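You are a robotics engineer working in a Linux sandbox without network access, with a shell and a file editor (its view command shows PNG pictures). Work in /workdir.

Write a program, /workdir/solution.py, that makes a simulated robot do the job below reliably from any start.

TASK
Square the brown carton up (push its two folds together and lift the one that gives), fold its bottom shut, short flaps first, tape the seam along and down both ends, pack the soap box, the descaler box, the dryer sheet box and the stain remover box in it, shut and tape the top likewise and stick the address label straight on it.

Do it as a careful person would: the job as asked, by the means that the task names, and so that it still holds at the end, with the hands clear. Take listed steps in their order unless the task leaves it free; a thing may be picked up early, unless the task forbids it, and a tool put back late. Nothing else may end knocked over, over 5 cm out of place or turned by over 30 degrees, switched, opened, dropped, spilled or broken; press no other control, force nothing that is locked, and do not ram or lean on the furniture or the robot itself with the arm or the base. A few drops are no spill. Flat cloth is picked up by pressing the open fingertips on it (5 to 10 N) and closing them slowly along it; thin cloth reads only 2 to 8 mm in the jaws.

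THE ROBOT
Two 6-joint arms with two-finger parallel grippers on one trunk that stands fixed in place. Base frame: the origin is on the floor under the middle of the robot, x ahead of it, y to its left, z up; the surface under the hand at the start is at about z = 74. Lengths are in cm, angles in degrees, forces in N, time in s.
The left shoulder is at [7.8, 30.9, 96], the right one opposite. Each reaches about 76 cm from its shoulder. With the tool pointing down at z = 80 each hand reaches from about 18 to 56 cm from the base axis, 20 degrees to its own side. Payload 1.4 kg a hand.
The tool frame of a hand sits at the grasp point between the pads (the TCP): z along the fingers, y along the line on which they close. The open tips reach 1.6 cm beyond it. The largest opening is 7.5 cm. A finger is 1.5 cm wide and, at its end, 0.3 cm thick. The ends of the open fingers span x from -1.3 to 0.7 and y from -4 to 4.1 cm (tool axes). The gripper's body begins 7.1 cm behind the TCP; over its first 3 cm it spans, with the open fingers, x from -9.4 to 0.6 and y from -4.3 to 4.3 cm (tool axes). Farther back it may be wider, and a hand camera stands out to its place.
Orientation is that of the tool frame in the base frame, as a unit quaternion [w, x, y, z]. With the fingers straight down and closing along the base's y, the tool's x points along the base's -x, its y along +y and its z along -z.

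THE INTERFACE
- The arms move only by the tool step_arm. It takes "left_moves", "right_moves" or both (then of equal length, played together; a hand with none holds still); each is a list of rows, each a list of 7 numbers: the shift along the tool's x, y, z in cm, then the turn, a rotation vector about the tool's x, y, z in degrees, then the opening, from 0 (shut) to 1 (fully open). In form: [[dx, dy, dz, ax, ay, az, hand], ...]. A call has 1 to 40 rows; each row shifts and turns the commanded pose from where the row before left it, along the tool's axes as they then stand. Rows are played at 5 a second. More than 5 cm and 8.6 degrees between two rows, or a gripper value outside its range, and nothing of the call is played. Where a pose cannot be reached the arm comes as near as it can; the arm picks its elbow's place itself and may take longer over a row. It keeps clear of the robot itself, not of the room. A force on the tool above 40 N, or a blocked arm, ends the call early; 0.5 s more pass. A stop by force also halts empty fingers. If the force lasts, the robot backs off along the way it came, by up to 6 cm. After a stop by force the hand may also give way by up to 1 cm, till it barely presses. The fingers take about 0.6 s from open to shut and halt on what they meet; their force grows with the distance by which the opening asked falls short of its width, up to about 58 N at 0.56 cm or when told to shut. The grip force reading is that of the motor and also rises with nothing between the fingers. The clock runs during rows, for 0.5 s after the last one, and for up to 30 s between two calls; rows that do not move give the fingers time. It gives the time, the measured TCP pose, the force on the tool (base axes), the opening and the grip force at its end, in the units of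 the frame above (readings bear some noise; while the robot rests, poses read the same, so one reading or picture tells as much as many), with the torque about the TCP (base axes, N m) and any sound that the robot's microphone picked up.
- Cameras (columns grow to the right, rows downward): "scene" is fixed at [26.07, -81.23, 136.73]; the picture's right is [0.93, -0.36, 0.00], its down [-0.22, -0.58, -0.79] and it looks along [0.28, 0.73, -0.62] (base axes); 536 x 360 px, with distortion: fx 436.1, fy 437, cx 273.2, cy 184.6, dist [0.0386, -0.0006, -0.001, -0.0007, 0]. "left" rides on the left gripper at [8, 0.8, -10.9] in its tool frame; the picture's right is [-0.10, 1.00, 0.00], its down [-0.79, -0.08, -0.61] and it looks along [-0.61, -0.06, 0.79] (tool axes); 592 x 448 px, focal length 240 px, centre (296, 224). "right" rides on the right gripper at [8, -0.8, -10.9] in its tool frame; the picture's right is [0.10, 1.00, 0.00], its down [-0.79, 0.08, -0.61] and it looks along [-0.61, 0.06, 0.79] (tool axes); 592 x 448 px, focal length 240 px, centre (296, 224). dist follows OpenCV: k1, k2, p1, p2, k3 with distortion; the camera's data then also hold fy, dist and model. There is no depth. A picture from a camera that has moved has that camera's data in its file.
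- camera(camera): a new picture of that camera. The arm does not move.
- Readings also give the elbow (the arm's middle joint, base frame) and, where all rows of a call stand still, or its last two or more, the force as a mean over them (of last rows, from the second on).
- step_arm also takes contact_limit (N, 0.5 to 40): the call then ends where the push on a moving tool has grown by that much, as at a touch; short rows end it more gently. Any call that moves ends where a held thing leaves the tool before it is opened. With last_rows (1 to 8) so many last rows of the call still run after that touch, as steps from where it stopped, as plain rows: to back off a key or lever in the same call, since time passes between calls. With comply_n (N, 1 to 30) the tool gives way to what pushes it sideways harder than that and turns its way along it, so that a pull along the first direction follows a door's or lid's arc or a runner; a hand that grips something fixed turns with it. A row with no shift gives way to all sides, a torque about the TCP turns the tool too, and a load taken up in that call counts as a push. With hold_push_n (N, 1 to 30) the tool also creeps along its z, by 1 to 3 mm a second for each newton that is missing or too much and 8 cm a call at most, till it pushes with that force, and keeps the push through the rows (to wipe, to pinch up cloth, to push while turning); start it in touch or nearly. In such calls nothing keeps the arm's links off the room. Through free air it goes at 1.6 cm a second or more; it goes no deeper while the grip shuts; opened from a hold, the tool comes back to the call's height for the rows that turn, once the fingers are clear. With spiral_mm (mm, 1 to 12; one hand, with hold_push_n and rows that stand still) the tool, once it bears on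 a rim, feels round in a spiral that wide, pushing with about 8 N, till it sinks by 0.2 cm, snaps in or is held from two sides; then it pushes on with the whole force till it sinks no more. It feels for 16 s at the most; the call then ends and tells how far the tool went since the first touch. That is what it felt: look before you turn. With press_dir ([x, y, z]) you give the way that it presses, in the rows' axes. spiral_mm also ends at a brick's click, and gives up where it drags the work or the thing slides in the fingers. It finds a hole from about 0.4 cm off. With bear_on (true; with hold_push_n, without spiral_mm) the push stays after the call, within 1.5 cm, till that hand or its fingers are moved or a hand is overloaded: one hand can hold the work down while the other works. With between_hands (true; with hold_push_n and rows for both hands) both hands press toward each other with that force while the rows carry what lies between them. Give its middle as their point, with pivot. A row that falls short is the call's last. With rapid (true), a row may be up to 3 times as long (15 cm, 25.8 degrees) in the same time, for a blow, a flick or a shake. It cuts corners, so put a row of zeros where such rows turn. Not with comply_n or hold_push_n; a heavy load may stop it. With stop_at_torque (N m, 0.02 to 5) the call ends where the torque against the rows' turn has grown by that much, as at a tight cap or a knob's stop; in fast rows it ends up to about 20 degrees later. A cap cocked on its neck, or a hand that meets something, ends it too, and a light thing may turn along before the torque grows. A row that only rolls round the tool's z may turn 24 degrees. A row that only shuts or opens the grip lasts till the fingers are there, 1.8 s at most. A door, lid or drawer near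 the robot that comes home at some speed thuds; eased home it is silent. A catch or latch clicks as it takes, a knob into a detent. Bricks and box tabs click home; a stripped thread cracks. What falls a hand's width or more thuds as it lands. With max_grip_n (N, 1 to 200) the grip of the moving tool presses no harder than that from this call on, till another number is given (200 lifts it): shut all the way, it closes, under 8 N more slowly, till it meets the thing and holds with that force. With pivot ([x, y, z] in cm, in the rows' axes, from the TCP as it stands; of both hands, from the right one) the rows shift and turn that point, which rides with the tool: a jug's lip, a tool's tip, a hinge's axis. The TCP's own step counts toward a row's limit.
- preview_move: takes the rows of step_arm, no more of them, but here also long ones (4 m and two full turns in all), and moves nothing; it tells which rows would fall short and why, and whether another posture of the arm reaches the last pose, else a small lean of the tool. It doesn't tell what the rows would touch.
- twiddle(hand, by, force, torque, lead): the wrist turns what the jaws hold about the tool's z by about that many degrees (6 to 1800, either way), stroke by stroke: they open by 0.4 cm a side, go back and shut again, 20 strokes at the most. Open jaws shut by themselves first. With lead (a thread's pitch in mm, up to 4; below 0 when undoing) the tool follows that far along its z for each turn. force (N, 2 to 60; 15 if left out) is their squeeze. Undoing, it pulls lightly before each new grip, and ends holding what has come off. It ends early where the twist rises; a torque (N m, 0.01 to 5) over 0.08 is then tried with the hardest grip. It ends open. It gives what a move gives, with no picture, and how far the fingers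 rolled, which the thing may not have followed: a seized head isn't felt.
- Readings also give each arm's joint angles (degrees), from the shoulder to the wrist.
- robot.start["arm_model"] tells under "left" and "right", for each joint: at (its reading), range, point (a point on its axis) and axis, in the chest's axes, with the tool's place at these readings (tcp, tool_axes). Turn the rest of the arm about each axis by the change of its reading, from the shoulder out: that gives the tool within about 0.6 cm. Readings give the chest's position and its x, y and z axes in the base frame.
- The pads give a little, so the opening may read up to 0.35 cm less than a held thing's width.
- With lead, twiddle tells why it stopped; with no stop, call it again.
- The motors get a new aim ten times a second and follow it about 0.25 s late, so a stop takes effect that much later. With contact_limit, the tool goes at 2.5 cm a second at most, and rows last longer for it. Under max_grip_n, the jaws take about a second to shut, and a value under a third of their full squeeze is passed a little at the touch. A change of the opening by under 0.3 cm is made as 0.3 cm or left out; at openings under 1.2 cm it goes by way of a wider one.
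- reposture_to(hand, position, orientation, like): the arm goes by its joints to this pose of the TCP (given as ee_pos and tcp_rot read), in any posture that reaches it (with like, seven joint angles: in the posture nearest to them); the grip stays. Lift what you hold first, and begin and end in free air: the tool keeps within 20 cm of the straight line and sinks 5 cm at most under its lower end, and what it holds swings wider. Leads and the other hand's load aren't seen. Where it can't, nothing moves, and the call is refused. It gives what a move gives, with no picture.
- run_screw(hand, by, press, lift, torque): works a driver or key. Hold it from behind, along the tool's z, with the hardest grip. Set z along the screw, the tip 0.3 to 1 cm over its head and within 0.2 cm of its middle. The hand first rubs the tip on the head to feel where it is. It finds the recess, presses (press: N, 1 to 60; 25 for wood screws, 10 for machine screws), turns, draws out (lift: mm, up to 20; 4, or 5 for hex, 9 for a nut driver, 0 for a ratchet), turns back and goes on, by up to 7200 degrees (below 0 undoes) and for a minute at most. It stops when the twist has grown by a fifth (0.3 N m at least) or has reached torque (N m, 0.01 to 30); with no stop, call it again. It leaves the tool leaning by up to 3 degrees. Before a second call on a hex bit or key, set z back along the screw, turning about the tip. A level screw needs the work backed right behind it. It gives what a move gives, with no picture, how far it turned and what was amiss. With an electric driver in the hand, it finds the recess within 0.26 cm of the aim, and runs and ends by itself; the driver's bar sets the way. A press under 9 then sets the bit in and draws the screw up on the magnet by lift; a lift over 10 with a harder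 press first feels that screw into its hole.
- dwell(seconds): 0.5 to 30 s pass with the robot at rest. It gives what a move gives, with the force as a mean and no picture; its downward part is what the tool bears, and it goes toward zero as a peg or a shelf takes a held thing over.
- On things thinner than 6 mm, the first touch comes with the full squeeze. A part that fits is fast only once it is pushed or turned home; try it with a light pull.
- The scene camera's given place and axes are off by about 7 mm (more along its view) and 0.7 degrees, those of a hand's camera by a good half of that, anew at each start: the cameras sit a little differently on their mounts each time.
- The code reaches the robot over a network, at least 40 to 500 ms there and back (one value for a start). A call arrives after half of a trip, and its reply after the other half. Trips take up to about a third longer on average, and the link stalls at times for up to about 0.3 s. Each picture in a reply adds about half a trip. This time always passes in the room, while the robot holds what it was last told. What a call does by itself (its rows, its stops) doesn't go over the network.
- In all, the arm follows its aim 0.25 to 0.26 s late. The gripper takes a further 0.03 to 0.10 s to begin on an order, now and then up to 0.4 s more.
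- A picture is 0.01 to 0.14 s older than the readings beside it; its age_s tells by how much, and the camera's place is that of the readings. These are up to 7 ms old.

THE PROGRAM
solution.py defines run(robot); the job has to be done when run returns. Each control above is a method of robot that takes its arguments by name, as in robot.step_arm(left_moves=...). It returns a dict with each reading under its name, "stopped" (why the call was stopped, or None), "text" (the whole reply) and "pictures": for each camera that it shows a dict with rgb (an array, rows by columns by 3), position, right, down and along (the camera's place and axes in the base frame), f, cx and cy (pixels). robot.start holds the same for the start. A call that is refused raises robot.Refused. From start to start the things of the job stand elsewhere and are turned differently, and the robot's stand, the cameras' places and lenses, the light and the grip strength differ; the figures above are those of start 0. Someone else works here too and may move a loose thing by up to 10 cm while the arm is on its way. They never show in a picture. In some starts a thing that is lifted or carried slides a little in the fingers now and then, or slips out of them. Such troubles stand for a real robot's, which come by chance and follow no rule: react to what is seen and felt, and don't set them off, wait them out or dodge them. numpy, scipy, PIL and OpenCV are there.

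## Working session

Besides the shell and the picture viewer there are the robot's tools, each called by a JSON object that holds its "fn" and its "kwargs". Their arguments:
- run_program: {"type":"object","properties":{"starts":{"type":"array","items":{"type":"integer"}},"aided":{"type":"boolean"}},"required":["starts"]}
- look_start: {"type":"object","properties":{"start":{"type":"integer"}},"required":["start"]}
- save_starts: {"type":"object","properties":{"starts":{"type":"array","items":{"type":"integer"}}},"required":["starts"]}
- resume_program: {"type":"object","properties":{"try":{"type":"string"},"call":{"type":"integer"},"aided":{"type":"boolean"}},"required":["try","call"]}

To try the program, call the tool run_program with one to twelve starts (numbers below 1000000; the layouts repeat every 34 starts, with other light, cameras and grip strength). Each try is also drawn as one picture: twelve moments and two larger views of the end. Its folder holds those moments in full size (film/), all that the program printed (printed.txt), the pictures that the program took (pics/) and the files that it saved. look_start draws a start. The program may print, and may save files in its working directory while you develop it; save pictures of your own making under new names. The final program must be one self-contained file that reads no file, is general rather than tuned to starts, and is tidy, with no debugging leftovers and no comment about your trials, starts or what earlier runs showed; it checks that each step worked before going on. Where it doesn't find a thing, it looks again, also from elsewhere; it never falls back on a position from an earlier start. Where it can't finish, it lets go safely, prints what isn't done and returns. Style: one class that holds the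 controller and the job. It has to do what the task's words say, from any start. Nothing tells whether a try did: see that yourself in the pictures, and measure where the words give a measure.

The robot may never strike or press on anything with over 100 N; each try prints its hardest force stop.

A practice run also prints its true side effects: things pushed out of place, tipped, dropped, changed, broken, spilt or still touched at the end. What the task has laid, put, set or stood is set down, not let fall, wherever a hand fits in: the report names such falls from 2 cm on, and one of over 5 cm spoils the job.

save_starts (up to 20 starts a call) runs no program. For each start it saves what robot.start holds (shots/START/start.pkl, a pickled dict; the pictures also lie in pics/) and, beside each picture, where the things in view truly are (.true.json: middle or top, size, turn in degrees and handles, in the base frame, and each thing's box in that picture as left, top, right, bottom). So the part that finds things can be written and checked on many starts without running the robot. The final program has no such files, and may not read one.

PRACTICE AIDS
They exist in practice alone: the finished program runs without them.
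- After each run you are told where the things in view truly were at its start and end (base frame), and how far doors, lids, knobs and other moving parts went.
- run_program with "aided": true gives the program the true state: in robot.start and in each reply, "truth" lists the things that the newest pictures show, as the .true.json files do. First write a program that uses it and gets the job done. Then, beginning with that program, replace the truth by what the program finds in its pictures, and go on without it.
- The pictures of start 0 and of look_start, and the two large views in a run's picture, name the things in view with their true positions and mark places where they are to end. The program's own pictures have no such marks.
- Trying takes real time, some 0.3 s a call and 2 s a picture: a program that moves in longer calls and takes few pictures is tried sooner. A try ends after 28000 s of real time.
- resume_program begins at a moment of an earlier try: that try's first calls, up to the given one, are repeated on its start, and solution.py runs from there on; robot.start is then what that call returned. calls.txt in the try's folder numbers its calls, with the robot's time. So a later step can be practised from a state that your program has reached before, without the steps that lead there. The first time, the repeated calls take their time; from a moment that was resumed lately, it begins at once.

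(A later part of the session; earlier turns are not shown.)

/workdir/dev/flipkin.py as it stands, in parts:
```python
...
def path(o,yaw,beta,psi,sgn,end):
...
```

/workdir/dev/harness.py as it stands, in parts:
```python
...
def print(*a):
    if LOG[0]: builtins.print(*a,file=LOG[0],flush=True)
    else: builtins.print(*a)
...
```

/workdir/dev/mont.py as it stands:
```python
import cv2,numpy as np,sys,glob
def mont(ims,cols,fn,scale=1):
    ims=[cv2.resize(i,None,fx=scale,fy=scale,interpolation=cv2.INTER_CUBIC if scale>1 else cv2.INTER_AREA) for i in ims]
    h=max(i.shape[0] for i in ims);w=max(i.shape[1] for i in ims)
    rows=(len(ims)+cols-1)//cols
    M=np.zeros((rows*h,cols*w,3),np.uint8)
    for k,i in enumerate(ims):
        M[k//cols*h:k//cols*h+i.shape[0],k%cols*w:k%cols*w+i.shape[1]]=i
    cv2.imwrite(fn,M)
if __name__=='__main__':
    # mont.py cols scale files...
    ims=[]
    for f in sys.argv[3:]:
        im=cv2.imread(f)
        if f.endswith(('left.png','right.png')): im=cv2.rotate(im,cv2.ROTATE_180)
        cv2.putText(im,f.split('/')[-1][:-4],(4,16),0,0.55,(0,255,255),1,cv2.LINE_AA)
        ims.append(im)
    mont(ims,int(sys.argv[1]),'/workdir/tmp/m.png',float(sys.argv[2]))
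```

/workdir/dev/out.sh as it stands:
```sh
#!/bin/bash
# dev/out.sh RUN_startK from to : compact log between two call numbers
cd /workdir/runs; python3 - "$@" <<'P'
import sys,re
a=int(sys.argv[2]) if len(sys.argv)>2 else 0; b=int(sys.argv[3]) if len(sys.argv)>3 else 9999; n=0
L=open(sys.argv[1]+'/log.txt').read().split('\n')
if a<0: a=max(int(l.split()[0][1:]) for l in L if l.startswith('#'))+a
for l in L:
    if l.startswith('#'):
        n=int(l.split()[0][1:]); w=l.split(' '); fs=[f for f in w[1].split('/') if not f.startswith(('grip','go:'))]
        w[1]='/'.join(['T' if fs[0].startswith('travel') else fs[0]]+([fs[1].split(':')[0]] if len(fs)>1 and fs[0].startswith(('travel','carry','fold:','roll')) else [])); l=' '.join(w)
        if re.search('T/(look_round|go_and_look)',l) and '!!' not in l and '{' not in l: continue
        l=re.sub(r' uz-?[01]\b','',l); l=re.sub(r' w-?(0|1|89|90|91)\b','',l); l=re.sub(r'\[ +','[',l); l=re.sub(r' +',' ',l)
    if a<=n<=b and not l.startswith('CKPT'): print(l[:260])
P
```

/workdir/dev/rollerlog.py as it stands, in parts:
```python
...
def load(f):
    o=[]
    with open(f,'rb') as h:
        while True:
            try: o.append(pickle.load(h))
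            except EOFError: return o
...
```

View /workdir/tmp/m.png

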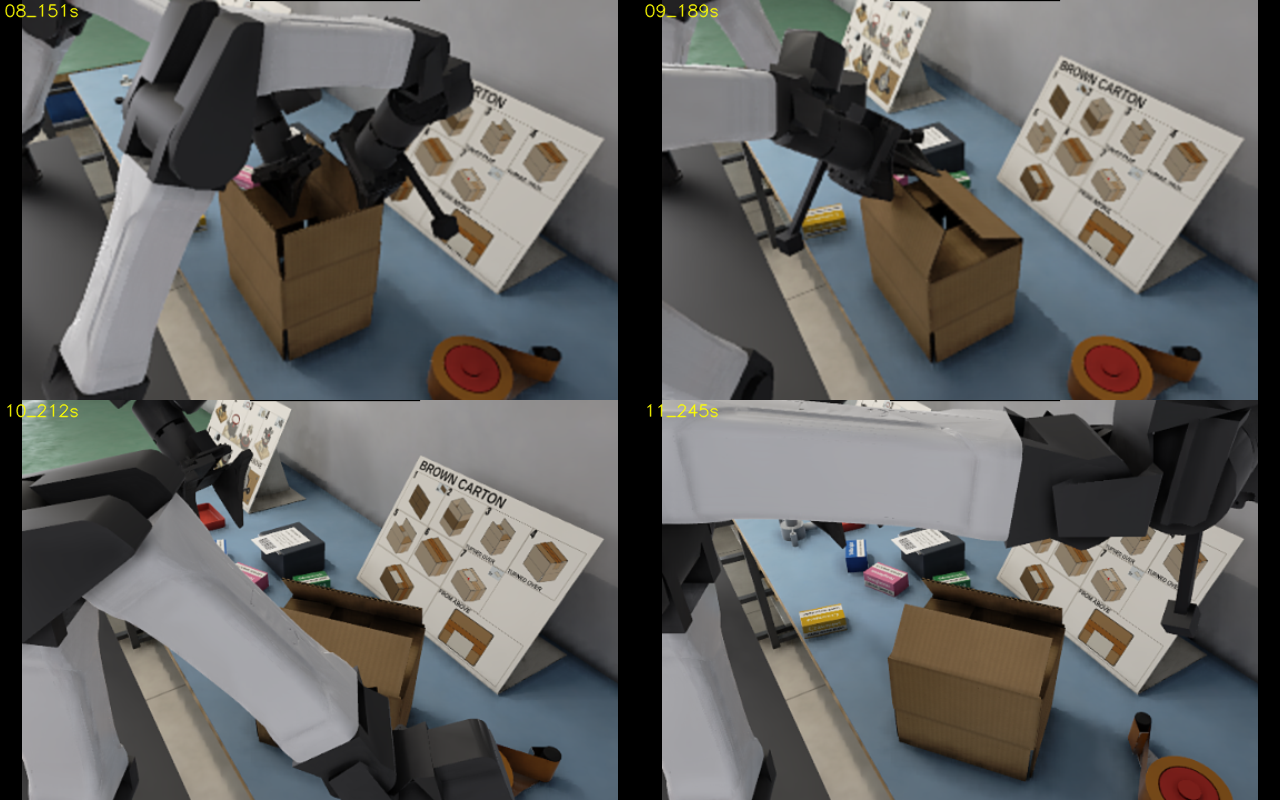

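```bash
cd /workdir; wc -l runs/073_start8/calls.txt; sed -n '1,12p;470,482p' runs/073_start8/calls.txt | cut -c1-150; grep -n CKPT runs/073_start8/log.txt; P=runs/073_start8/pics; python dev/mont.py 3 0.85 $P/207_left.png $P/208_right.png $P/209_scene.png $P/516_left.png $P/517_right.png $P/518_scene.png
```

```text
570 runs/073_start8/calls.txt
1 1.5 s step_arm
2 4.6 s step_arm
3 4.7 s camera
4 4.9 s camera
5 5.1 s camera
6 7.1 s step_arm
7 9.1 s step_arm
8 9.2 s camera
9 9.4 s camera
10 9.7 s camera
11 17.5 s step_arm
12 19.8 s step_arm
470 936.1 s camera
471 938.4 s step_arm
472 940.0 s step_arm
473 942.6 s step_arm
474 951.1 s step_arm
475 952.5 s step_arm
476 957.7 s step_arm
477 957.9 s camera
478 958.1 s camera
479 958.2 s camera
480 960.3 s step_arm
481 963.9 s step_arm
482 965.2 s step_arm
1:CKPT survey call 0
9:CKPT clear_space call 10
11:CKPT square_up call 10
48:CKPT bring_to_work_spot call 48
61:CKPT stand_up call 61
74:CKPT fold_flaps call 74
184:CKPT turn_for_taping call 147
193:CKPT tape_seam call 156
260:CKPT turn_over call 226
304:CKPT pack call 274
422:CKPT fold_flaps2 call 404
508:CKPT turn_for_taping2 call 458
517:CKPT tape_seam2 call 467
586:CKPT see_carton call 537
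592:CKPT take_label call 542
601:CKPT stick_label call 551
614:CKPT return_gun call 562
623:CKPT end call 570
```

View /workdir/tmp/m.png

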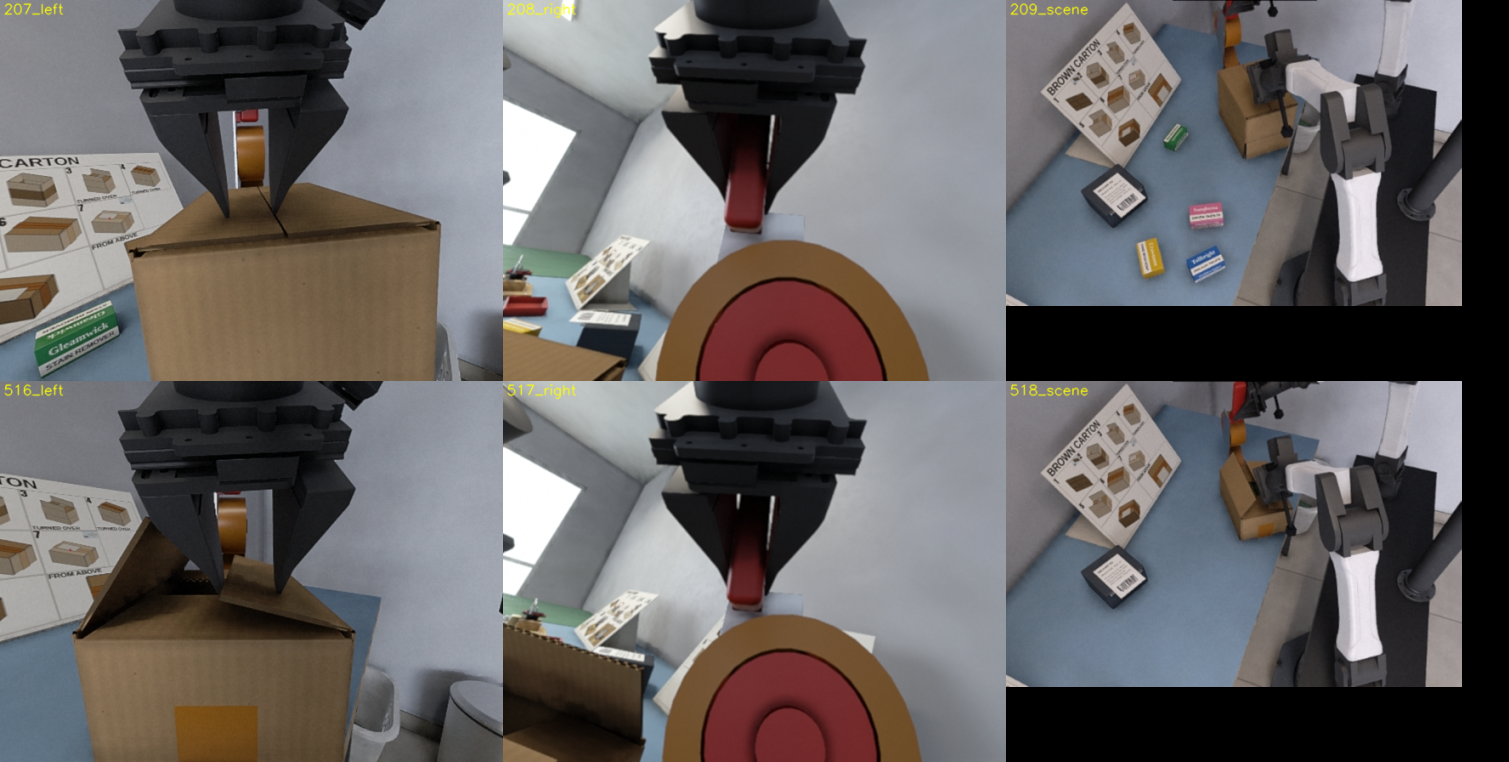

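```bash
cd /workdir; for s in 3 16 8 22 7; do echo "== $s"; dev/out.sh 073_start$s 60 230 | grep -B1 -A1 tipped | grep -v '^--' | sed 's/fold_flaps//' | cut -c1-150; done
```

```text
== 3
#100 :1117 L[45.1 -5.6 95.5] e2.4 F6 g0.29 C[39. -13.1 86.7] y91 sk3 bB16 ft3 lB70 rB117 
       tipped 18
#101 :1123 R[37.9 -8.9 89.3] e1.2 F2 g0.00 C[39.2 -12.8 86.6] y91 sk2 bB18 lB108 rB86 
#102 :1117 L[43.8 -5.3 94.4] e2.6 F4 g0.27 C[39.3 -12.8 86.7] y91 sk0 bB46 lB108 rB87 
       tipped 47
#103 :1127 R[36.8 -12.6 100.1] e0.1 F2 g0.00 C[39.3 -12.8 86.6] y90 sk0 bB46 lB86 rB87 
== 16
#109 :1117 L[45.4 -6.1 95.7] e2.7 F7 g0.28 C[38.7 -12.7 86.7] y92 sk3 bB15 lB68 rB128 
       tipped 17
#110 :1123 R[37.9 -9.8 89. ] e0.9 F1 g0.00 C[39. -12.3 86.7] y92 sk2 bB18 lB95 rB88 
#111 :1117 L[44. -5.7 94.4] e2.8 F4 g0.26 C[39.1 -12.1 86.7] y92 sk2 bB46 lB85 rB88 
       tipped 47
#112 :1127 R[37.3 -13.2 100.1] e0.3 F3 g0.00 C[39.1 -12. 86.6] y92 sk3 bB47 lB84 
== 8
#124 :1117 L[45.7 -5.6 96.3] e3.1 F8 g0.29 C[38.9 -12. 86.7] y93 sk3 bB16 lB68 rB127 
       tipped 18
#125 :1123 R[39.2 -6. 93.8] e6.2 F7 g0.00 C[38.8 -12. 86.7] y93 sk3 bB16 lB69 rB126 
#126 :1117 L[42.7 -6. 96.4] e4.6 F14 g1.28 C[36.5 -12.4 86.5] y95 w-88 sk3 bB18 ft19 lB70 lt-3 rB126 
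       tipped 38
#127 :1122 L[44.7 -6.2 96.1] e3.2 F4 g0.32 C[38.1 -12.6 86.6] y93 sk3 bB18 ft11 lB71 rB126 
#129 :1117 L[43.1 -5.8 96.9] e5.0 F15 g1.07 C[37.4 -12.3 87.2] y94 uz-2 w-86 sk3 bB21 fB-3 ft11 lB73 rB126 
       tipped 40
#130 :1122 L[45.3 -6. 96.6] e3.5 F4 g0.29 C[39.1 -12.3 87. ] y93 w-88 sk3 bB21 ft6 lB74 rB126 
#132 :1117 L[43.9 -5.7 95. ] e3.2 F3 g0.26 C[39.3 -12.1 86.7] y94 sk1 bB47 ft7 lB101 rB88 
       tipped 47
#133 :1127 R[37.6 -13.1 101.5] e1.4 F2 g0.00 C[39.3 -12.1 86.7] y94 sk1 bB47 ft6 lB86 rB88 
== 22
#126 :1117 L[50. -1.4 95.6] e2.5 F8 g0.32 C[43.7 -7.8 86.9] y91 sk4 bB14 fB-3 ft3 lB63 rB140 
       tipped 17
#127 :1123 R[42.3 -4.7 88.8] e0.8 F1 g0.00 C[43.8 -7.4 86.8] y91 sk4 bB14 fB-3 lB64 rB139 
#128 :1117 L[48.1 -0.6 96.9] e4.6 F19 g1.40 C[42.8 -6.9 87.7] y93 uz-2 w-84 sk4 bB15 fB-3 ft3 lB65 rB139 
       tipped 38
#129 :1122 L[49.7 -1.2 96.2] e3.0 F5 g0.32 C[44. -7.4 87.2] y91 w-86 sk4 bB15 fB-3 ft3 lB65 rB139 
#131 :1117 L[47.6 -0.9 96.7] e4.6 F18 g1.12 C[42.7 -7. 87.4] y94 w-82 sk4 bB16 fB-4 ft11 lB66 rB139 
       tipped 38
#132 :1122 L[49.9 -1.4 96.5] e3.3 F4 g0.29 C[44.4 -7.3 87.4] y90 w-83 sk4 bB16 fB-3 ft5 lB67 rB139 
#134 :1117 L[48.2 -0.7 97.1] e4.8 F19 g0.94 C[43.7 -6.7 87.9] y93 uz-2 w-80 sk4 bB18 fB-4 ft8 lB69 rB138 
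       tipped 39
#135 :1122 L[50.3 -1.2 96.3] e3.1 F3 g0.29 C[44.9 -7.1 87.4] y91 w-84 sk4 bB17 fB-4 ft6 lB69 rB138 
#137 :1117 L[47.8 -0.9 96.6] e4.4 F18 g0.76 C[43.3 -6.7 87.4] y93 w-80 sk4 bB20 fB-4 ft14 lB70 rB138 
       tipped 38
#138 :1122 L[50.3 -1.3 96.3] e3.2 F3 g0.29 C[44.9 -7.2 87.4] y91 w-84 sk4 bB18 fB-3 ft8 lB71 rB136 
== 7
#133 :1117 L[45.2 -5.8 95.6] e2.5 F5 g0.27 C[39.1 -12.4 86.7] y92 sk3 bB18 lB71 rB130 
       tipped 19
#134 :1123 R[37.7 -8.7 89.4] e1.3 F2 g0.00 C[39. -12.1 86.6] y90 sk3 bB19 lB110 rB88 
#135 :1117 L[43.5 -5.3 94.5] e2.6 F4 g0.27 C[39.1 -11.9 86.7] y90 sk1 bB46 lB109 rB87 
       tipped 47
#136 :1127 R[36.7 -12.3 100. ] e0.3 F2 g0.00 C[39.1 -11.9 86.6] y90 sk1 bB46 lB86 rB87 
```

```bash
cd /workdir; cat dev/hand.py; python dev/mont.py 2 1.2 runs/073_start8/pics/504_scene.png runs/073_start8/pics/505_left.png runs/073_start8/pics/506_right.png runs/073_start8/pics/449_scene.png
```

```text
import sys; sys.path.insert(0,'/workdir/dev')
from fast import *
def seg(a,b,n): return np.linspace(a,b,n)
def cloud(h,g=0):
    s=SIDE[h]; P={}; w=g*3.75
    f=[]
    for k in(-1,1):
        for x0,x1,z,t in((0.6,-1.2,0.5,0.5),(0.6,-2.3,-1.5,1.0),(0.6,-4,-4,1.8),(0.6,-9,-6.3,2.6)):
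            f+=[seg((x0,k*min(4.3,w+t),z),(x1,k*min(4.3,w+t),z),6)]
    P['finger']=np.vstack(f)
    P['body']=np.array([(x,y,z) for x in np.linspace(-9.4,0.6,11) for y in np.linspace(-4.3,4.3,9) for z in(-7.1,-8.6,-10.1)])
    P['motor']=np.array([(-4.4+3*math.cos(a),3*math.sin(a),z) for a in np.arange(0,6.2,0.5) for z in np.arange(-11,-20,-1.5)])
    P['stick']=np.array([(x,0.8*s+dy,-11.6+dz) for x in np.arange(-1,8,0.7) for dy in(-.6,.6) for dz in(-.6,.6)])
    P['cam']=np.array([A(8.6,0.8*s,-11.7)+rot(Y,-37.6)@A(i,j,k)*1.3 for i in(-1,0,1) for j in(-1,0,1) for k in(-1,0,1)])
    return P
def plates(l=0,r=0,far=0,near=0):
    '''carton frame: x left, y toward robot, z=0 at the short hinges'''
    o={}
    for n,a,c,inw,half,z in(('l',l,10.65,-X,7.2,0),('r',r,10.65,X,7.2,0),('far',far,7.55,Y,10.3,0.35),('near',near,7.55,-Y,10.3,0.35)):
        d=inw*math.sin(math.radians(a))+Z*math.cos(math.radians(a)); sd=np.cross(Z,inw)
        o[n]=(-inw*c+Z*z+d*3.7,np.column_stack([d,sd,np.cross(d,sd)]),A(3.7,half,0.18))
        o[n+'W']=(-inw*c+Z*(z-5),np.column_stack([Z,sd,np.cross(Z,sd)]),A(5,half+0.3,0.18))
    return o
def clear(h,tip,R,g,PL,lim=1.5):
    out=[]
    for n,P in cloud(h,g).items():
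        W=tip-R@TIP+P@R.T
        for m,(c,Q,hs) in PL.items():
            d=np.abs((W-c)@Q)-hs; d=(np.linalg.norm(np.maximum(d,0),axis=1)+np.minimum(d.max(1),0)).min()
            if d<lim: out.append(f'{n}-{m} {d:.1f}')
    return out
def hands(a,b):
    from scipy.spatial import cKDTree
    W=[t-R@TIP+np.vstack(list(cloud(h,g).values()))@R.T for h,(t,R,g) in(('left',a),('right',b))]
    return cKDTree(W[0]).query(W[1])[0].min()
```

View /workdir/tmp/m.png

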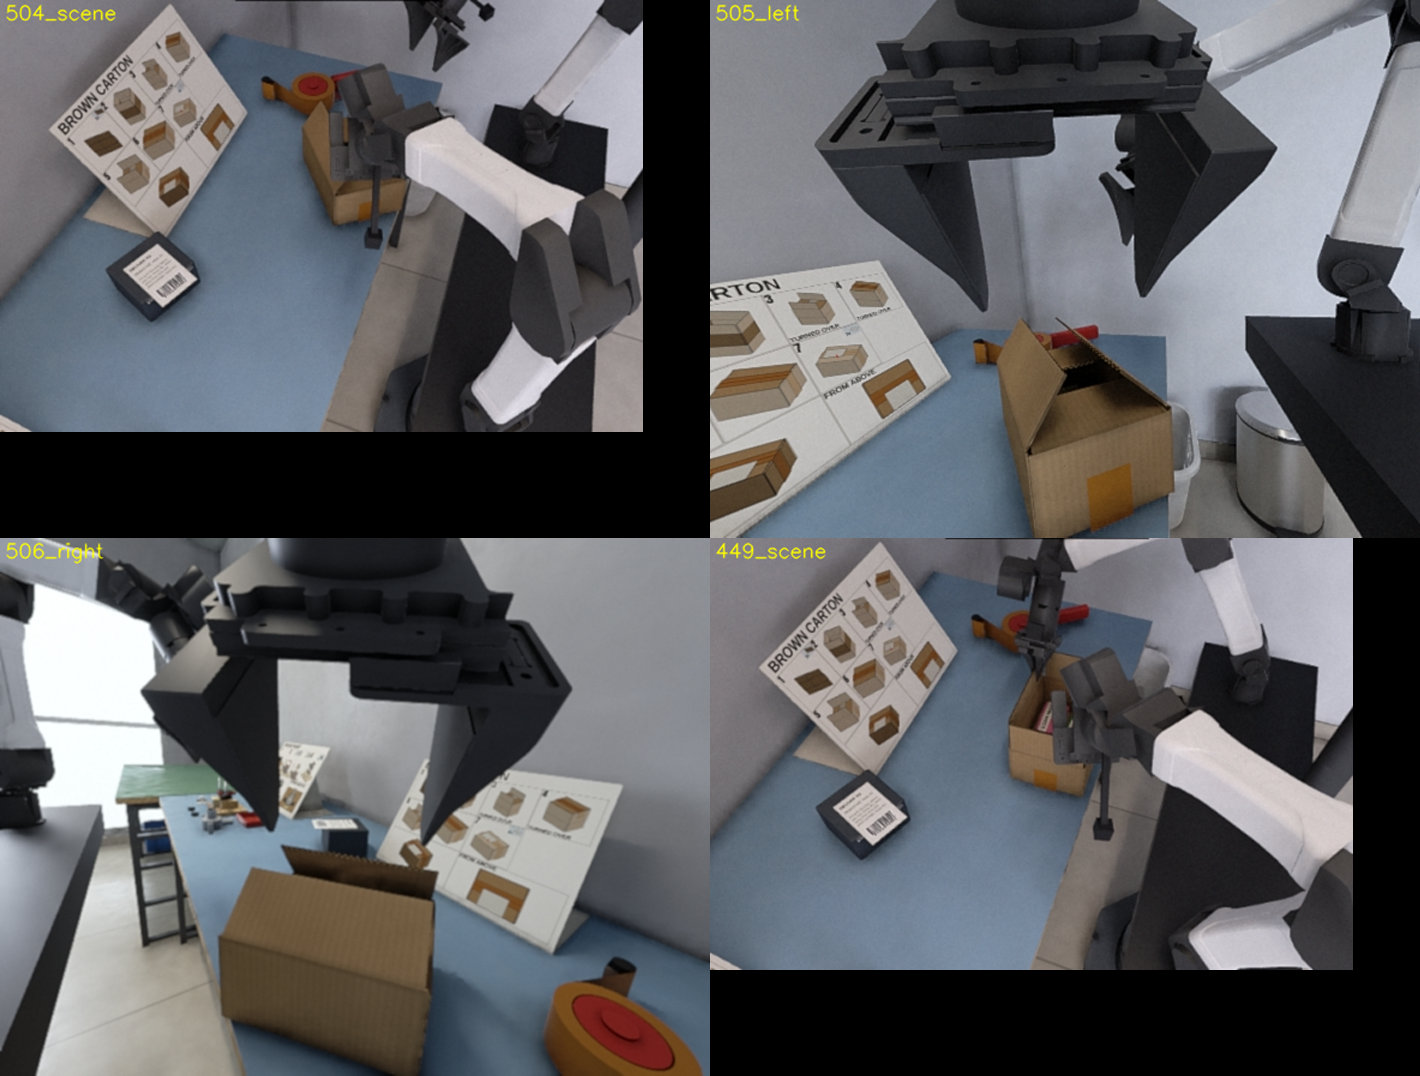

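```bash
cd /workdir; dev/out.sh 073_start3 -22 | cut -c1-260; python - <<'E'
import pickle,numpy as np,sys
sys.path.insert(0,'dev')
np.set_printoptions(precision=1,suppress=True,linewidth=200)
f=open('runs/073_start3/log.pkl','rb'); L=[]
while True:
    try: L.append(pickle.load(f))
    except EOFError: break
for n,cmd,err,r in L[-4:]:
    print(n,r['t'],[ (t['name'],t['centre'],t.get('yaw'),t.get('tilt')) for t in r.get('truth',[]) if 'gun' in t['name'] or 'tape' in t['name']])
print(L[-1][3]['text'][:1500])
E
```

```text
#115 turn_for_taping:1143 L[41.5 -10.8 95. ] e0.2 F2 g0.27 C[42.2 -20.2 86.6] y128 sk0 bB37 fB44 lB87 rB86 
#116 turn_for_taping:1144 L[41.6 -10.8 95. ] e0.2 F1 g2.95 C[42.2 -20.2 86.6] y128 sk0 bB36 fB44 lB87 rB86 
#117 turn_for_taping:1145 L[35.8 -2.2 99.2] e0.4 F3 g2.95 C[42.2 -20.2 86.6] y128 sk0 bB36 fB44 lB87 rB86 
   saw carton: moved [-0.1 -0.1  0. ] err [-0.3  0.2 -0.2] yaw -0.2 skew -1.0 flaps [35.4 44.3] q0.92
== tape_seam
#123 T/grasp_gun R[36.7 -44.7 83.3] e0.5 F3 g7.50 C[42.2 -20.2 86.6] y128 sk0 bB36 fB44 lB87 rB86 
   saw gun moved [ 0.9 -0.7 -1.8] err [ 0.1 -0.   0.5] q0.76
#126 grasp_gun:1169 R[42.6 -44.1 74.9] e0.1 F1 g7.50 C[42.2 -20.2 86.6] y128 sk0 bB36 fB44 lB87 rB86 
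#127 grasp_gun:1170 R[42.8 -44.2 75. ] e0.3 F0 g2.18 C[42.2 -20.2 86.6] y128 sk0 bB36 fB44 lB87 rB86 
#128 slide_gun:1193 R[46.3 -48.2 75.3] e0.6 F1 g2.18 C[42.2 -20.2 86.6] y128 sk0 bB36 fB44 lB87 
#129 release_gun:1175 R[46.1 -48.1 75.1] e0.4 F1 g7.46 C[42.2 -20.2 86.6] y128 sk0 bB36 fB44 lB87 
#130 release_gun:1176 R[42.1 -52.3 82.9] e0.4 F1 g7.46 C[42.2 -20.1 86.6] y128 sk0 bB36 fB44 lB87 rB86 
#131 T/grasp_gun R[44.7 -49.4 84.2] e0.2 F1 g7.46 C[42.2 -20.1 86.6] y128 sk0 bB36 fB44 lB87 rB86 
   saw gun moved [-0.1 -0.2  1. ] err [-0.4  0.2  1.4] q0.86
#134 grasp_gun:1169 R[47.2 -47.2 75.3] e0.5 F1 g7.46 C[42.2 -20.2 86.6] y128 sk0 bB36 fB44 lB87 rB86 
#135 grasp_gun:1170 R[47.2 -47.2 75.2] e0.4 F1 g2.18 C[42.2 -20.2 86.6] y128 sk0 bB36 fB44 lB87 rB86 
#136 take_gun:1225 R[47.2 -47.1 86.5] e2.7 F4 g2.18 C[42.2 -20.2 86.6] y128 sk0 bB36 fB44 lB87 rB86 
#137 T/tape_seam R[54.8 -39.2 122.4] e0.2 F2 g0.00 C[42.2 -20.1 86.6] y128 sk0 bB36 fB44 lB87 rB86 {'stopped': 'stopped in row 40 (right hand): the held thing left the tool; the commanded pose is now the measured one', 'heard': 'thud', 'stopped in row 40 (righ
FAILED tape_seam the right arm was stopped on its way

134 231.3 [('red tape gun', [48.6, -43.1, 76.9], 47.0, 0)]
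135 233.1 [('red tape gun', [48.6, -43.2, 76.9], 47.0, 0)]
136 235.5 [('red tape gun', [48.6, -43.1, 88.1], 48.0, 1)]
137 244.8 []
t: 244.8
left_ee_pos: [33.89, 1.57, 102.37]
left_tcp_rot: [0.323, 0.516, 0.757, -0.236]
left_force: [-0.6, -0.7, -0.2]
left_moment: [0.03, 0.01, 0.0]
left_finger_gap: 7.5
left_gripper_force: 0.1
left_joint angles: [38.3, -0.9, 0.0, 104.7, 33.9, 67.1, -21.3]
left_elbow: [7.28, 29.01, 122.39]
right_ee_pos: [53.33, -40.22, 122.12]
right_tcp_rot: [0.702, -0.178, 0.682, 0.102]
right_force: [1.9, -1.0, 0.3]
right_moment: [0.04, 0.01, 0.04]
right_finger_gap: 0.0
right_gripper_force: 38.0
right_joint angles: [-27.1, 3.0, 0.0, 91.7, -5.3, 40.0, -6.0]
right_elbow: [8.99, -31.51, 122.39]
right joints allow a turn about the tool's z of: [120.0, -110.0]
chest position: [0.02, -0.01, 96.0]
chest axes: [[1.0, 0.0, 0.0], [0.0, 1.0, 0.0], [0.0, 0.0, 1.0]]
heard: thud
stopped in row 40 (right hand): the held thing left the tool; the commanded pose is now the measured one
```

```bash
cd /workdir; grep -h "left the tool" runs/*/log.txt runs/*/printed.txt 2>/dev/null | cut -c1-230 | head -20; grep -l "left the tool" runs/*/log.txt runs/*/printed.txt; ls runs/073_start3/film; cat runs/073_start3/calls.txt | tail -4; ls runs/073_start3
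```

```text
#137 travel:540/tape_seam:1257 R[ 54.8 -39.2 122.4] e0.2 F2 g0.00 C[ 42.2 -20.1  86.6] y128 uz0 w-90 sk0 bB36 fB44 lB87 rB86 {'stopped': 'stopped in row 40 (right hand): the held thing left the tool; the commanded pose is now the 
#303 take_box:1401/put_in:1512/fetch:1493/pack:1540 R[41.8 -0.8 81.1] e1.7 F3 g2.64 C[ 44.  -19.7  79.2] y94 uz-0 w90 sk1 ft6 {'stopped': 'stopped in row 3 (right hand): the held thing left the tool; the commanded pose is now the 
   {'stopped in row 3 (right hand)': 'the held thing left the tool; the commanded pose is now the measured one'}
  STOP stopped in row 3 (right hand): the held thing left the tool; the commanded pose is now the measured one
   {'stopped in row 5 (left hand)': 'the held thing left the tool; the commanded pose is now the measured one'}
  STOP stopped in row 5 (left hand): the held thing left the tool; the commanded pose is now the measured one
#213 take_box:813/pack:891 R[29.1  0.5 83.6] e0.1 F2 g3.89 C[ 43.  -19.8  79.2] y89 uz-0 w90 sk0  {'stopped': 'stopped in row 4 (right hand): the held thing left the tool; the commanded pose is now the measured one', 'stopped in r
#222 take_box:813/pack:891 R[32.8  0.9 83.4] e0.3 F3 g2.51 C[ 43.  -19.8  79.2] y89 uz-0 w90 sk0  {'stopped': 'stopped in row 4 (right hand): the held thing left the tool; the commanded pose is now the measured one', 'stopped in r
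#252 travel:294/put_in:876/pack:893 R[33.3  7.8 97.5] e23.3 F3 g1.69 C[ 43.  -19.8  79.2] y89 uz0 w90 sk0  {'stopped': 'stopped in row 5 (right hand): the held thing left the tool; the commanded pose is now the measured one', 'sto
#264 travel:295/move_box:850/pack:898 L[33.3 -1.8 83. ] e0.6 F0 g1.18 C[ 43.3 -19.8  79.2] y89 uz-0 w90 sk0  {'stopped': 'stopped in row 12 (left hand): the held thing left the tool; the commanded pose is now the measured one', 'h
runs/073_start3/log.txt
runs/073_start8/log.txt
runs/031_start3/printed.txt
runs/039_start3/printed.txt
runs/065_start3/printed.txt
runs/067_start3/printed.txt
00_0s.png
01_20s.png
02_40s.png
03_62s.png
04_81s.png
05_99s.png
06_110s.png
07_133s.png
08_151s.png
09_189s.png
10_212s.png
11_245s.png
134 231.3 s step_arm
135 233.1 s step_arm
136 235.5 s step_arm
137 244.8 s step_arm
bring_to_work_spot.pkl
calls.txt
clear_space.pkl
film
film.png
fold_flaps.pkl
log.pkl
log.txt
pics
printed.txt
shots.pkl
solution.py
square_up.pkl
stand_up.pkl
start.pkl
survey.pkl
tape_seam.pkl
turn_for_taping.pkl
```

```bash
cd /workdir; dev/out.sh 073_start8 296 316 | cut -c1-230; python dev/mont.py 1 1 runs/073_start3/film.png
```

```text
#296 take_box:1405 R[41.8 -1.2 84. ] e1.5 F2 g7.51 C[44. -19.7 79.2] y94 sk1 ft6 
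#297 take_box:1406 R[41.8 -1.2 84. ] e1.5 F1 g7.51 C[44. -19.7 79.2] y94 sk1 ft6 
#298 T/take_box R[42. -1.3 87. ] e1.5 F1 g7.19 C[44. -19.7 79.2] y94 sk1 ft6 
   saw soap box moved [0.1 0.  0.2] err [ 0.3 -1.1  0.5] q0.64
#301 take_box:1399 R[42.1 -0.7 77.8] e2.4 F0 g7.19 C[44. -19.7 79.2] y94 sk1 ft6 
#302 take_box:1400 R[41.9 -0.8 77.5] e2.1 F0 g4.93 C[44. -19.7 79.2] y94 sk1 ft6 
#303 take_box:1401 R[41.8 -0.8 81.1] e1.7 F3 g2.64 C[44. -19.7 79.2] y94 sk1 ft6 {'stopped': 'stopped in row 3 (right hand): the held thing left the tool; the commanded pose is now the measured one', 'stopped in row 3 (right hand)
#304 take_box:1405 R[41.9 -0.8 81. ] e0.0 F1 g7.51 C[44. -19.7 79.2] y94 sk1 ft6 
#305 take_box:1406 R[42.3 -1.7 82.2] e0.5 F2 g7.51 C[44. -19.7 79.2] y94 sk1 ft6 
#306 T/take_box R[42.4 -1.5 85.3] e0.3 F1 g7.19 C[44. -19.7 79.2] y94 sk1 ft6 
   saw soap box moved [-0.2  0.   2.2] err [ 0.2 -1.1 -0.3] q0.68
#309 take_box:1399 R[42.6 -1.4 75.9] e0.4 F2 g7.19 C[44. -19.7 79.2] y94 sk1 ft6 
#310 take_box:1400 R[42.4 -1.3 75.7] e0.2 F2 g4.99 C[44. -19.7 79.2] y94 sk1 ft6 
#311 take_box:1401 R[42.1 -1.7 81.8] e0.9 F3 g4.99 C[44. -19.7 79.2] y94 sk1 ft6 
#312 T/put_in R[42.6 -15.4 95.2] e0.3 F0 g4.99 C[44. -19.7 79.2] y94 sk1 ft6 
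#313 put_in:1527 R[46.2 -13.4 77.6] e0.3 F2 g4.99 C[43.8 -19.5 79.2] y93 sk1 ft6 
#314 let_go:1418 R[46.2 -13.4 77.6] e0.2 F2 g5.89 C[43.8 -19.5 79.2] y93 sk1 ft6 
#315 put_in:1529 R[42.8 -15.4 95.1] e0.3 F2 g5.89 C[43.8 -19.5 79.2] y93 sk1 ft6 
```

View /workdir/tmp/m.png

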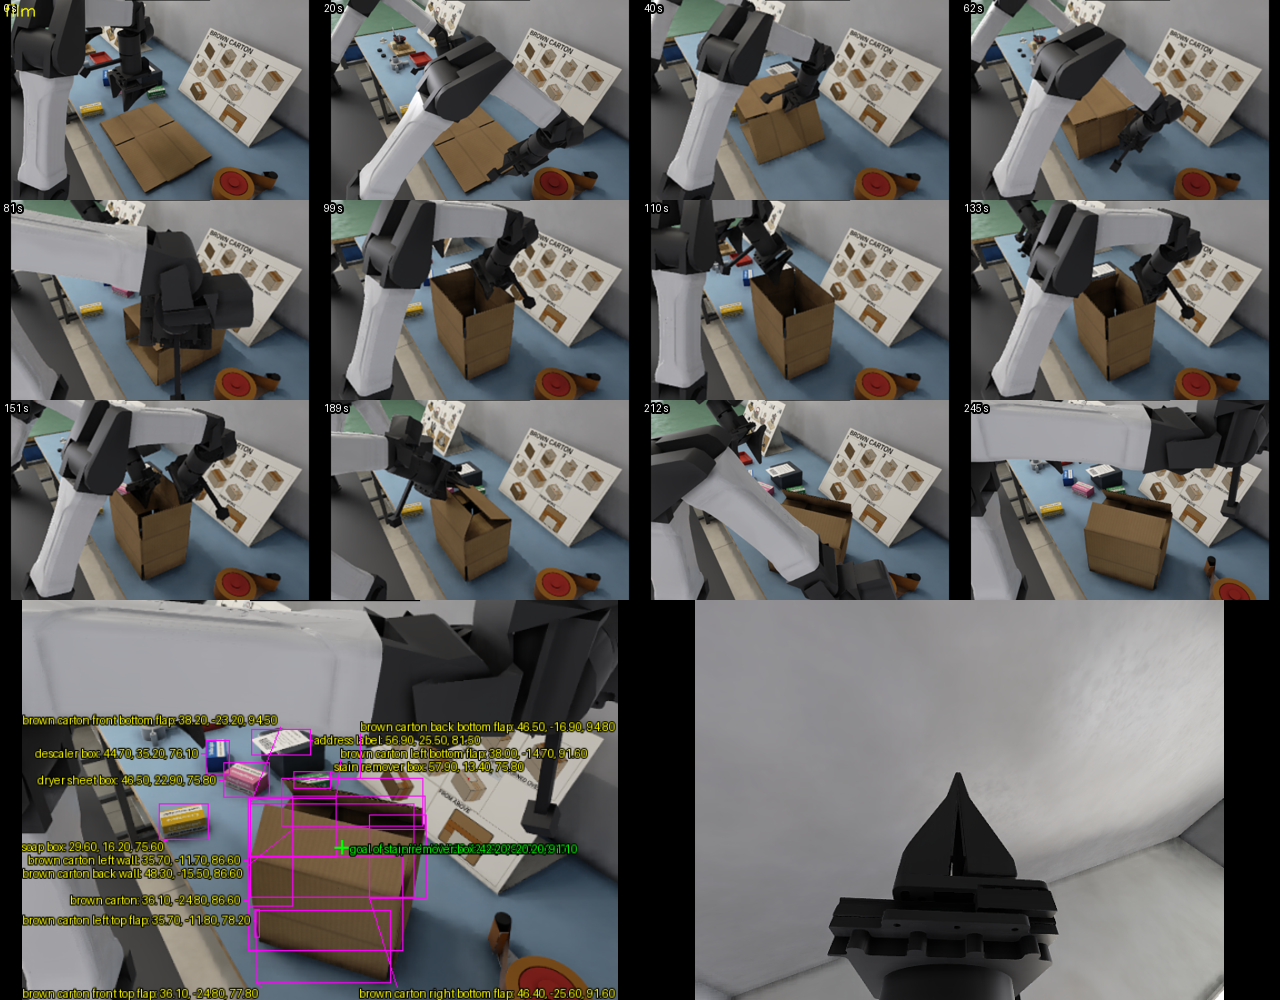

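```bash
cd /workdir; grep -E '^#(28[5-9]|29[0-6]) ' runs/073_start8/log.txt | cut -c1-420; python - <<'E'
import pickle
f=open('runs/073_start8/log.pkl','rb')
while True:
    try: n,cmd,err,r=pickle.load(f)
    except EOFError: break
    if 285<n<297 or n==492:
        t=[l for l in r['text'].split('\n') if not l.startswith(('t:','left_','right_','chest','right joints','left joints'))]
        if t: print(n,t)
E
```

```text
#285 move_box:1439/fetch:1493/pack:1544 L[41.8 -0.6 85.2] e0.5 F1 g6.99 C[ 44.  -19.7  79.2] y94 uz-0 w90 sk1 ft6 
#286 travel:540/park:1550/fetch:1491/pack:1540 L[24.9 48.1 96.2] e1.9 F3 g7.48 C[ 44.  -19.8  79.2] y94 uz-0 w90 sk1  
#287 travel:540/take_box:1393/put_in:1512/fetch:1493/pack:1540 R[42.9 -0.7 87.8] e2.3 F0 g7.19 C[ 44.  -19.7  79.2] y94 uz-0 w90 sk1 ft6 
#290 travel:540/take_box:1393/put_in:1512/fetch:1493/pack:1540 R[42.  -1.5 86.9] e1.4 F4 g7.19 C[ 44.  -19.7  79.2] y94 uz-0 w90 sk1 ft6 
#293 take_box:1399/put_in:1512/fetch:1493/pack:1540 R[41.9 -0.5 77.7] e2.4 F1 g7.19 C[ 44.  -19.7  79.2] y94 uz-0 w90 sk1 ft6 
#294 grip:458/take_box:1400/put_in:1512/fetch:1493/pack:1540 R[41.9 -0.6 77.6] e2.3 F1 g0.00 C[ 44.  -19.7  79.2] y94 uz-0 w90 sk1 ft6 
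#295 take_box:1401/put_in:1512/fetch:1493/pack:1540 R[41.8 -1.2 83.9] e1.5 F2 g0.00 C[ 44.  -19.7  79.2] y94 uz-0 w90 sk1 ft6 
#296 grip:458/take_box:1405/put_in:1512/fetch:1493/pack:1540 R[41.8 -1.2 84. ] e1.5 F2 g7.51 C[ 44.  -19.7  79.2] y94 uz-0 w90 sk1 ft6 
286 ['stops so far: 1']
287 ['stops so far: 1']
290 ['stops so far: 1']
293 ['stops so far: 1']
294 ['stops so far: 1']
295 ['stops so far: 1']
296 ['stops so far: 1']
492 ['left hand out of reach, approached as far as the arm can: row 5 (row 5: the arm would meet the other arm; short by 1.8 cm and 3.0 degrees)', 'stops so far: 1']
```

```bash
cd /workdir; grep -nE 'stopped|reach' runs/073_start8/log.txt | cut -c1-420; dev/out.sh 073_start8 266 287 | cut -c1-170; python - <<'E'
import pickle,numpy as np
np.set_printoptions(precision=1,suppress=True,linewidth=200)
f=open('runs/073_start8/log.pkl','rb')
while True:
    try: n,cmd,err,r=pickle.load(f)
    except EOFError: break
    if 255<n<292: print(n,[np.array(r[h+'_ee_pos'])-cmd[h][0] for h in('left','right')])
E
```

```text
34:#36 open_tube:876/square_up:826 L[37.   5.  74.3] e15.7 F1 g0.00 R[ 51.9 -29.   74.7] e16.0 F2 g0.90 C[ 44.3 -11.2  74.6] y114 uz1 w-0 sk88  {'stopped': 'stopped in row 14 (right hand): the arm was blocked; the commanded pose is now the measured one', 'stopped in row 14 (right hand)': 'the arm was blocked; the commanded pose is now the mea
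331:#303 take_box:1401/put_in:1512/fetch:1493/pack:1540 R[41.8 -0.8 81.1] e1.7 F3 g2.64 C[ 44.  -19.7  79.2] y94 uz-0 w90 sk1 ft6 {'stopped': 'stopped in row 3 (right hand): the held thing left the tool; the commanded pose is now the measured one', 'stopped in row 3 (right hand)': 'the held thing left the tool; the commanded pos
540:#492 tape_seam:1267 L[ 37.3 -16.   86.1] e11.1 F10 g3.51 C[ 42.4 -19.3  79.2] y128 uz-0 w90 sk-2 bt76 ft32 rt88 {'left hand out of reach, approached as far as the arm can': 'row 5 (row 5: the arm would meet the other arm; short by 1.8 cm and 3.0 degrees)'}
#266 carry:1316/quarter_turn L[40.1 -9.7 85.2] e2.9 F10 g0.00 R[39.7 -32.2 84.3] e2.7 F8 g0.00 C[40.7 -19.8 83.6] y93 uz2 w137 sk1 ft6 
#267 carry:1316/quarter_turn L[42.1 -9.5 81.6] e3.0 F8 g0.00 R[41.7 -32. 81.5] e2.6 F7 g0.00 C[41.8 -19.6 80.1] y95 w84 sk1 ft6 
#268 carry:1316/quarter_turn L[44.1 -9.7 80.8] e2.6 F10 g0.00 R[43.8 -32.1 80.2] e2.7 F8 g0.00 C[43.9 -19.7 79.2] y95 sk1 ft6 
#269 carry:1317/quarter_turn L[44.7 -6.1 84.6] e1.0 F2 g0.00 R[43.6 -35.7 83.9] e0.6 F2 g0.00 C[44. -19.7 79.2] y94 sk1 ft6 
   saw carton: moved [-0.5  0.2  0.3] err [-0.5 -1.1  0.2] yaw -1.2 skew 0.2 flaps [4.5 2.8] q0.86
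== pack
#275 T/park R[22.1 -55.2 98.5] e0.6 F1 g7.48 C[44. -19.7 79.2] y94 sk1 ft6 
#276 T/take_box L[52.8 29.1 85.3] e0.6 F0 g7.19 C[44. -19.7 79.2] y94 sk1 
   saw soap box moved [ 1.4 -1.   0. ] err [ 1.1 -1.5 -1. ] q0.91
#279 take_box:1399 L[54.8 27.9 75.7] e0.9 F0 g7.19 C[44. -19.7 79.2] y94 sk1 
#280 take_box:1400 L[54.7 27.8 75.4] e1.0 F1 g4.99 C[44. -19.7 79.2] y94 sk1 
#281 take_box:1401 L[53.9 28.1 81.3] e1.4 F3 g4.99 C[44. -19.7 79.2] y94 sk1 
#282 T/move_box L[41.7 -0.7 83.3] e0.6 F4 g4.99 C[44. -19.7 79.2] y94 sk1 ft6 
#283 move_box:1436 L[42.1 -1. 76.5] e1.1 F1 g4.99 C[44. -19.7 79.2] y94 sk1 ft6 
#284 let_go:1418 L[42.2 -1. 76.6] e1.2 F2 g6.99 C[44. -19.7 79.2] y94 sk1 ft6 
#285 move_box:1439 L[41.8 -0.6 85.2] e0.5 F1 g6.99 C[44. -19.7 79.2] y94 sk1 ft6 
   moved soap l [52.4 29.9] -> [41.  0.] 30 c0.0
#286 T/park L[24.9 48.1 96.2] e1.9 F3 g7.48 C[44. -19.8 79.2] y94 sk1 
#287 T/take_box R[42.9 -0.7 87.8] e2.3 F0 g7.19 C[44. -19.7 79.2] y94 sk1 ft6 
   saw soap box moved [-0.7 -0.4  1.2] err [ 0.1 -1.   0.2] q0.67
258 [array([ 0.6, -0.1,  0.8]), array([ 0.2, -0.7,  0.1])]
259 [array([ 0.6, -0.1,  0.8]), array([-0.2,  0.1, -0.2])]
260 [array([1.6, 0.9, 0.5]), array([ 0.4, -1. ,  0.2])]
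261 [array([2.6, 1.7, 0.5]), array([ 0.8, -1.7,  0.2])]
262 [array([3.7, 2.8, 0.2]), array([ 1.6, -2.8,  0.2])]
263 [array([ 3.4,  2.6, -0.4]), array([ 1.8, -2.9, -0. ])]
264 [array([ 1.1,  2.8, -2.9]), array([ 1.5, -2.6, -0.1])]
265 [array([-0.3,  2.9, -3.5]), array([ 1.1, -2.4, -0.4])]
266 [array([ 0.5,  2.5, -1.4]), array([ 0.3, -2.6, -0.9])]
267 [array([ 0.6,  2.5, -1.6]), array([ 0. , -2.4, -1. ])]
268 [array([ 0.8,  2.4, -0.7]), array([ 0. , -2.6, -0.7])]
269 [array([ 0.7, -0.4,  0.5]), array([-0.4,  0.5, -0.1])]
270 [array([0.3, 0.2, 0.3]), array([-0.3,  0.5, -0.1])]
271 [array([0.3, 0.3, 0.3]), array([ 0.2, -0.7,  0.2])]
275 [array([0.3, 0.3, 0.3]), array([ 0.1, -0.3, -0.5])]
276 [array([ 0.1, -0.4, -0.4]), array([ 0.1, -0.3, -0.5])]
279 [array([ 0.7, -0.6, -0.1]), array([ 0.1, -0.3, -0.5])]
280 [array([ 0.6, -0.7, -0.3]), array([ 0.1, -0.3, -0.5])]
281 [array([-0.1, -0.4, -1.4]), array([ 0.1, -0.3, -0.5])]
282 [array([ 0.2, -0.4,  0.3]), array([ 0.1, -0.3, -0.5])]
283 [array([ 0.7, -0.7,  0.5]), array([ 0.1, -0.3, -0.5])]
284 [array([ 0.7, -0.7,  0.6]), array([ 0.1, -0.3, -0.5])]
285 [array([ 0.4, -0.3,  0.2]), array([ 0.1, -0.3, -0.5])]
286 [array([-0.1,  0.1, -1.8]), array([ 0.2, -0.3, -0.5])]
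287 [array([-0.1,  0.1, -1.9]), array([-0. ,  0.4,  2.2])]
290 [array([-0.1,  0.1, -1.9]), array([-0.3, -0. ,  1.3])]
```

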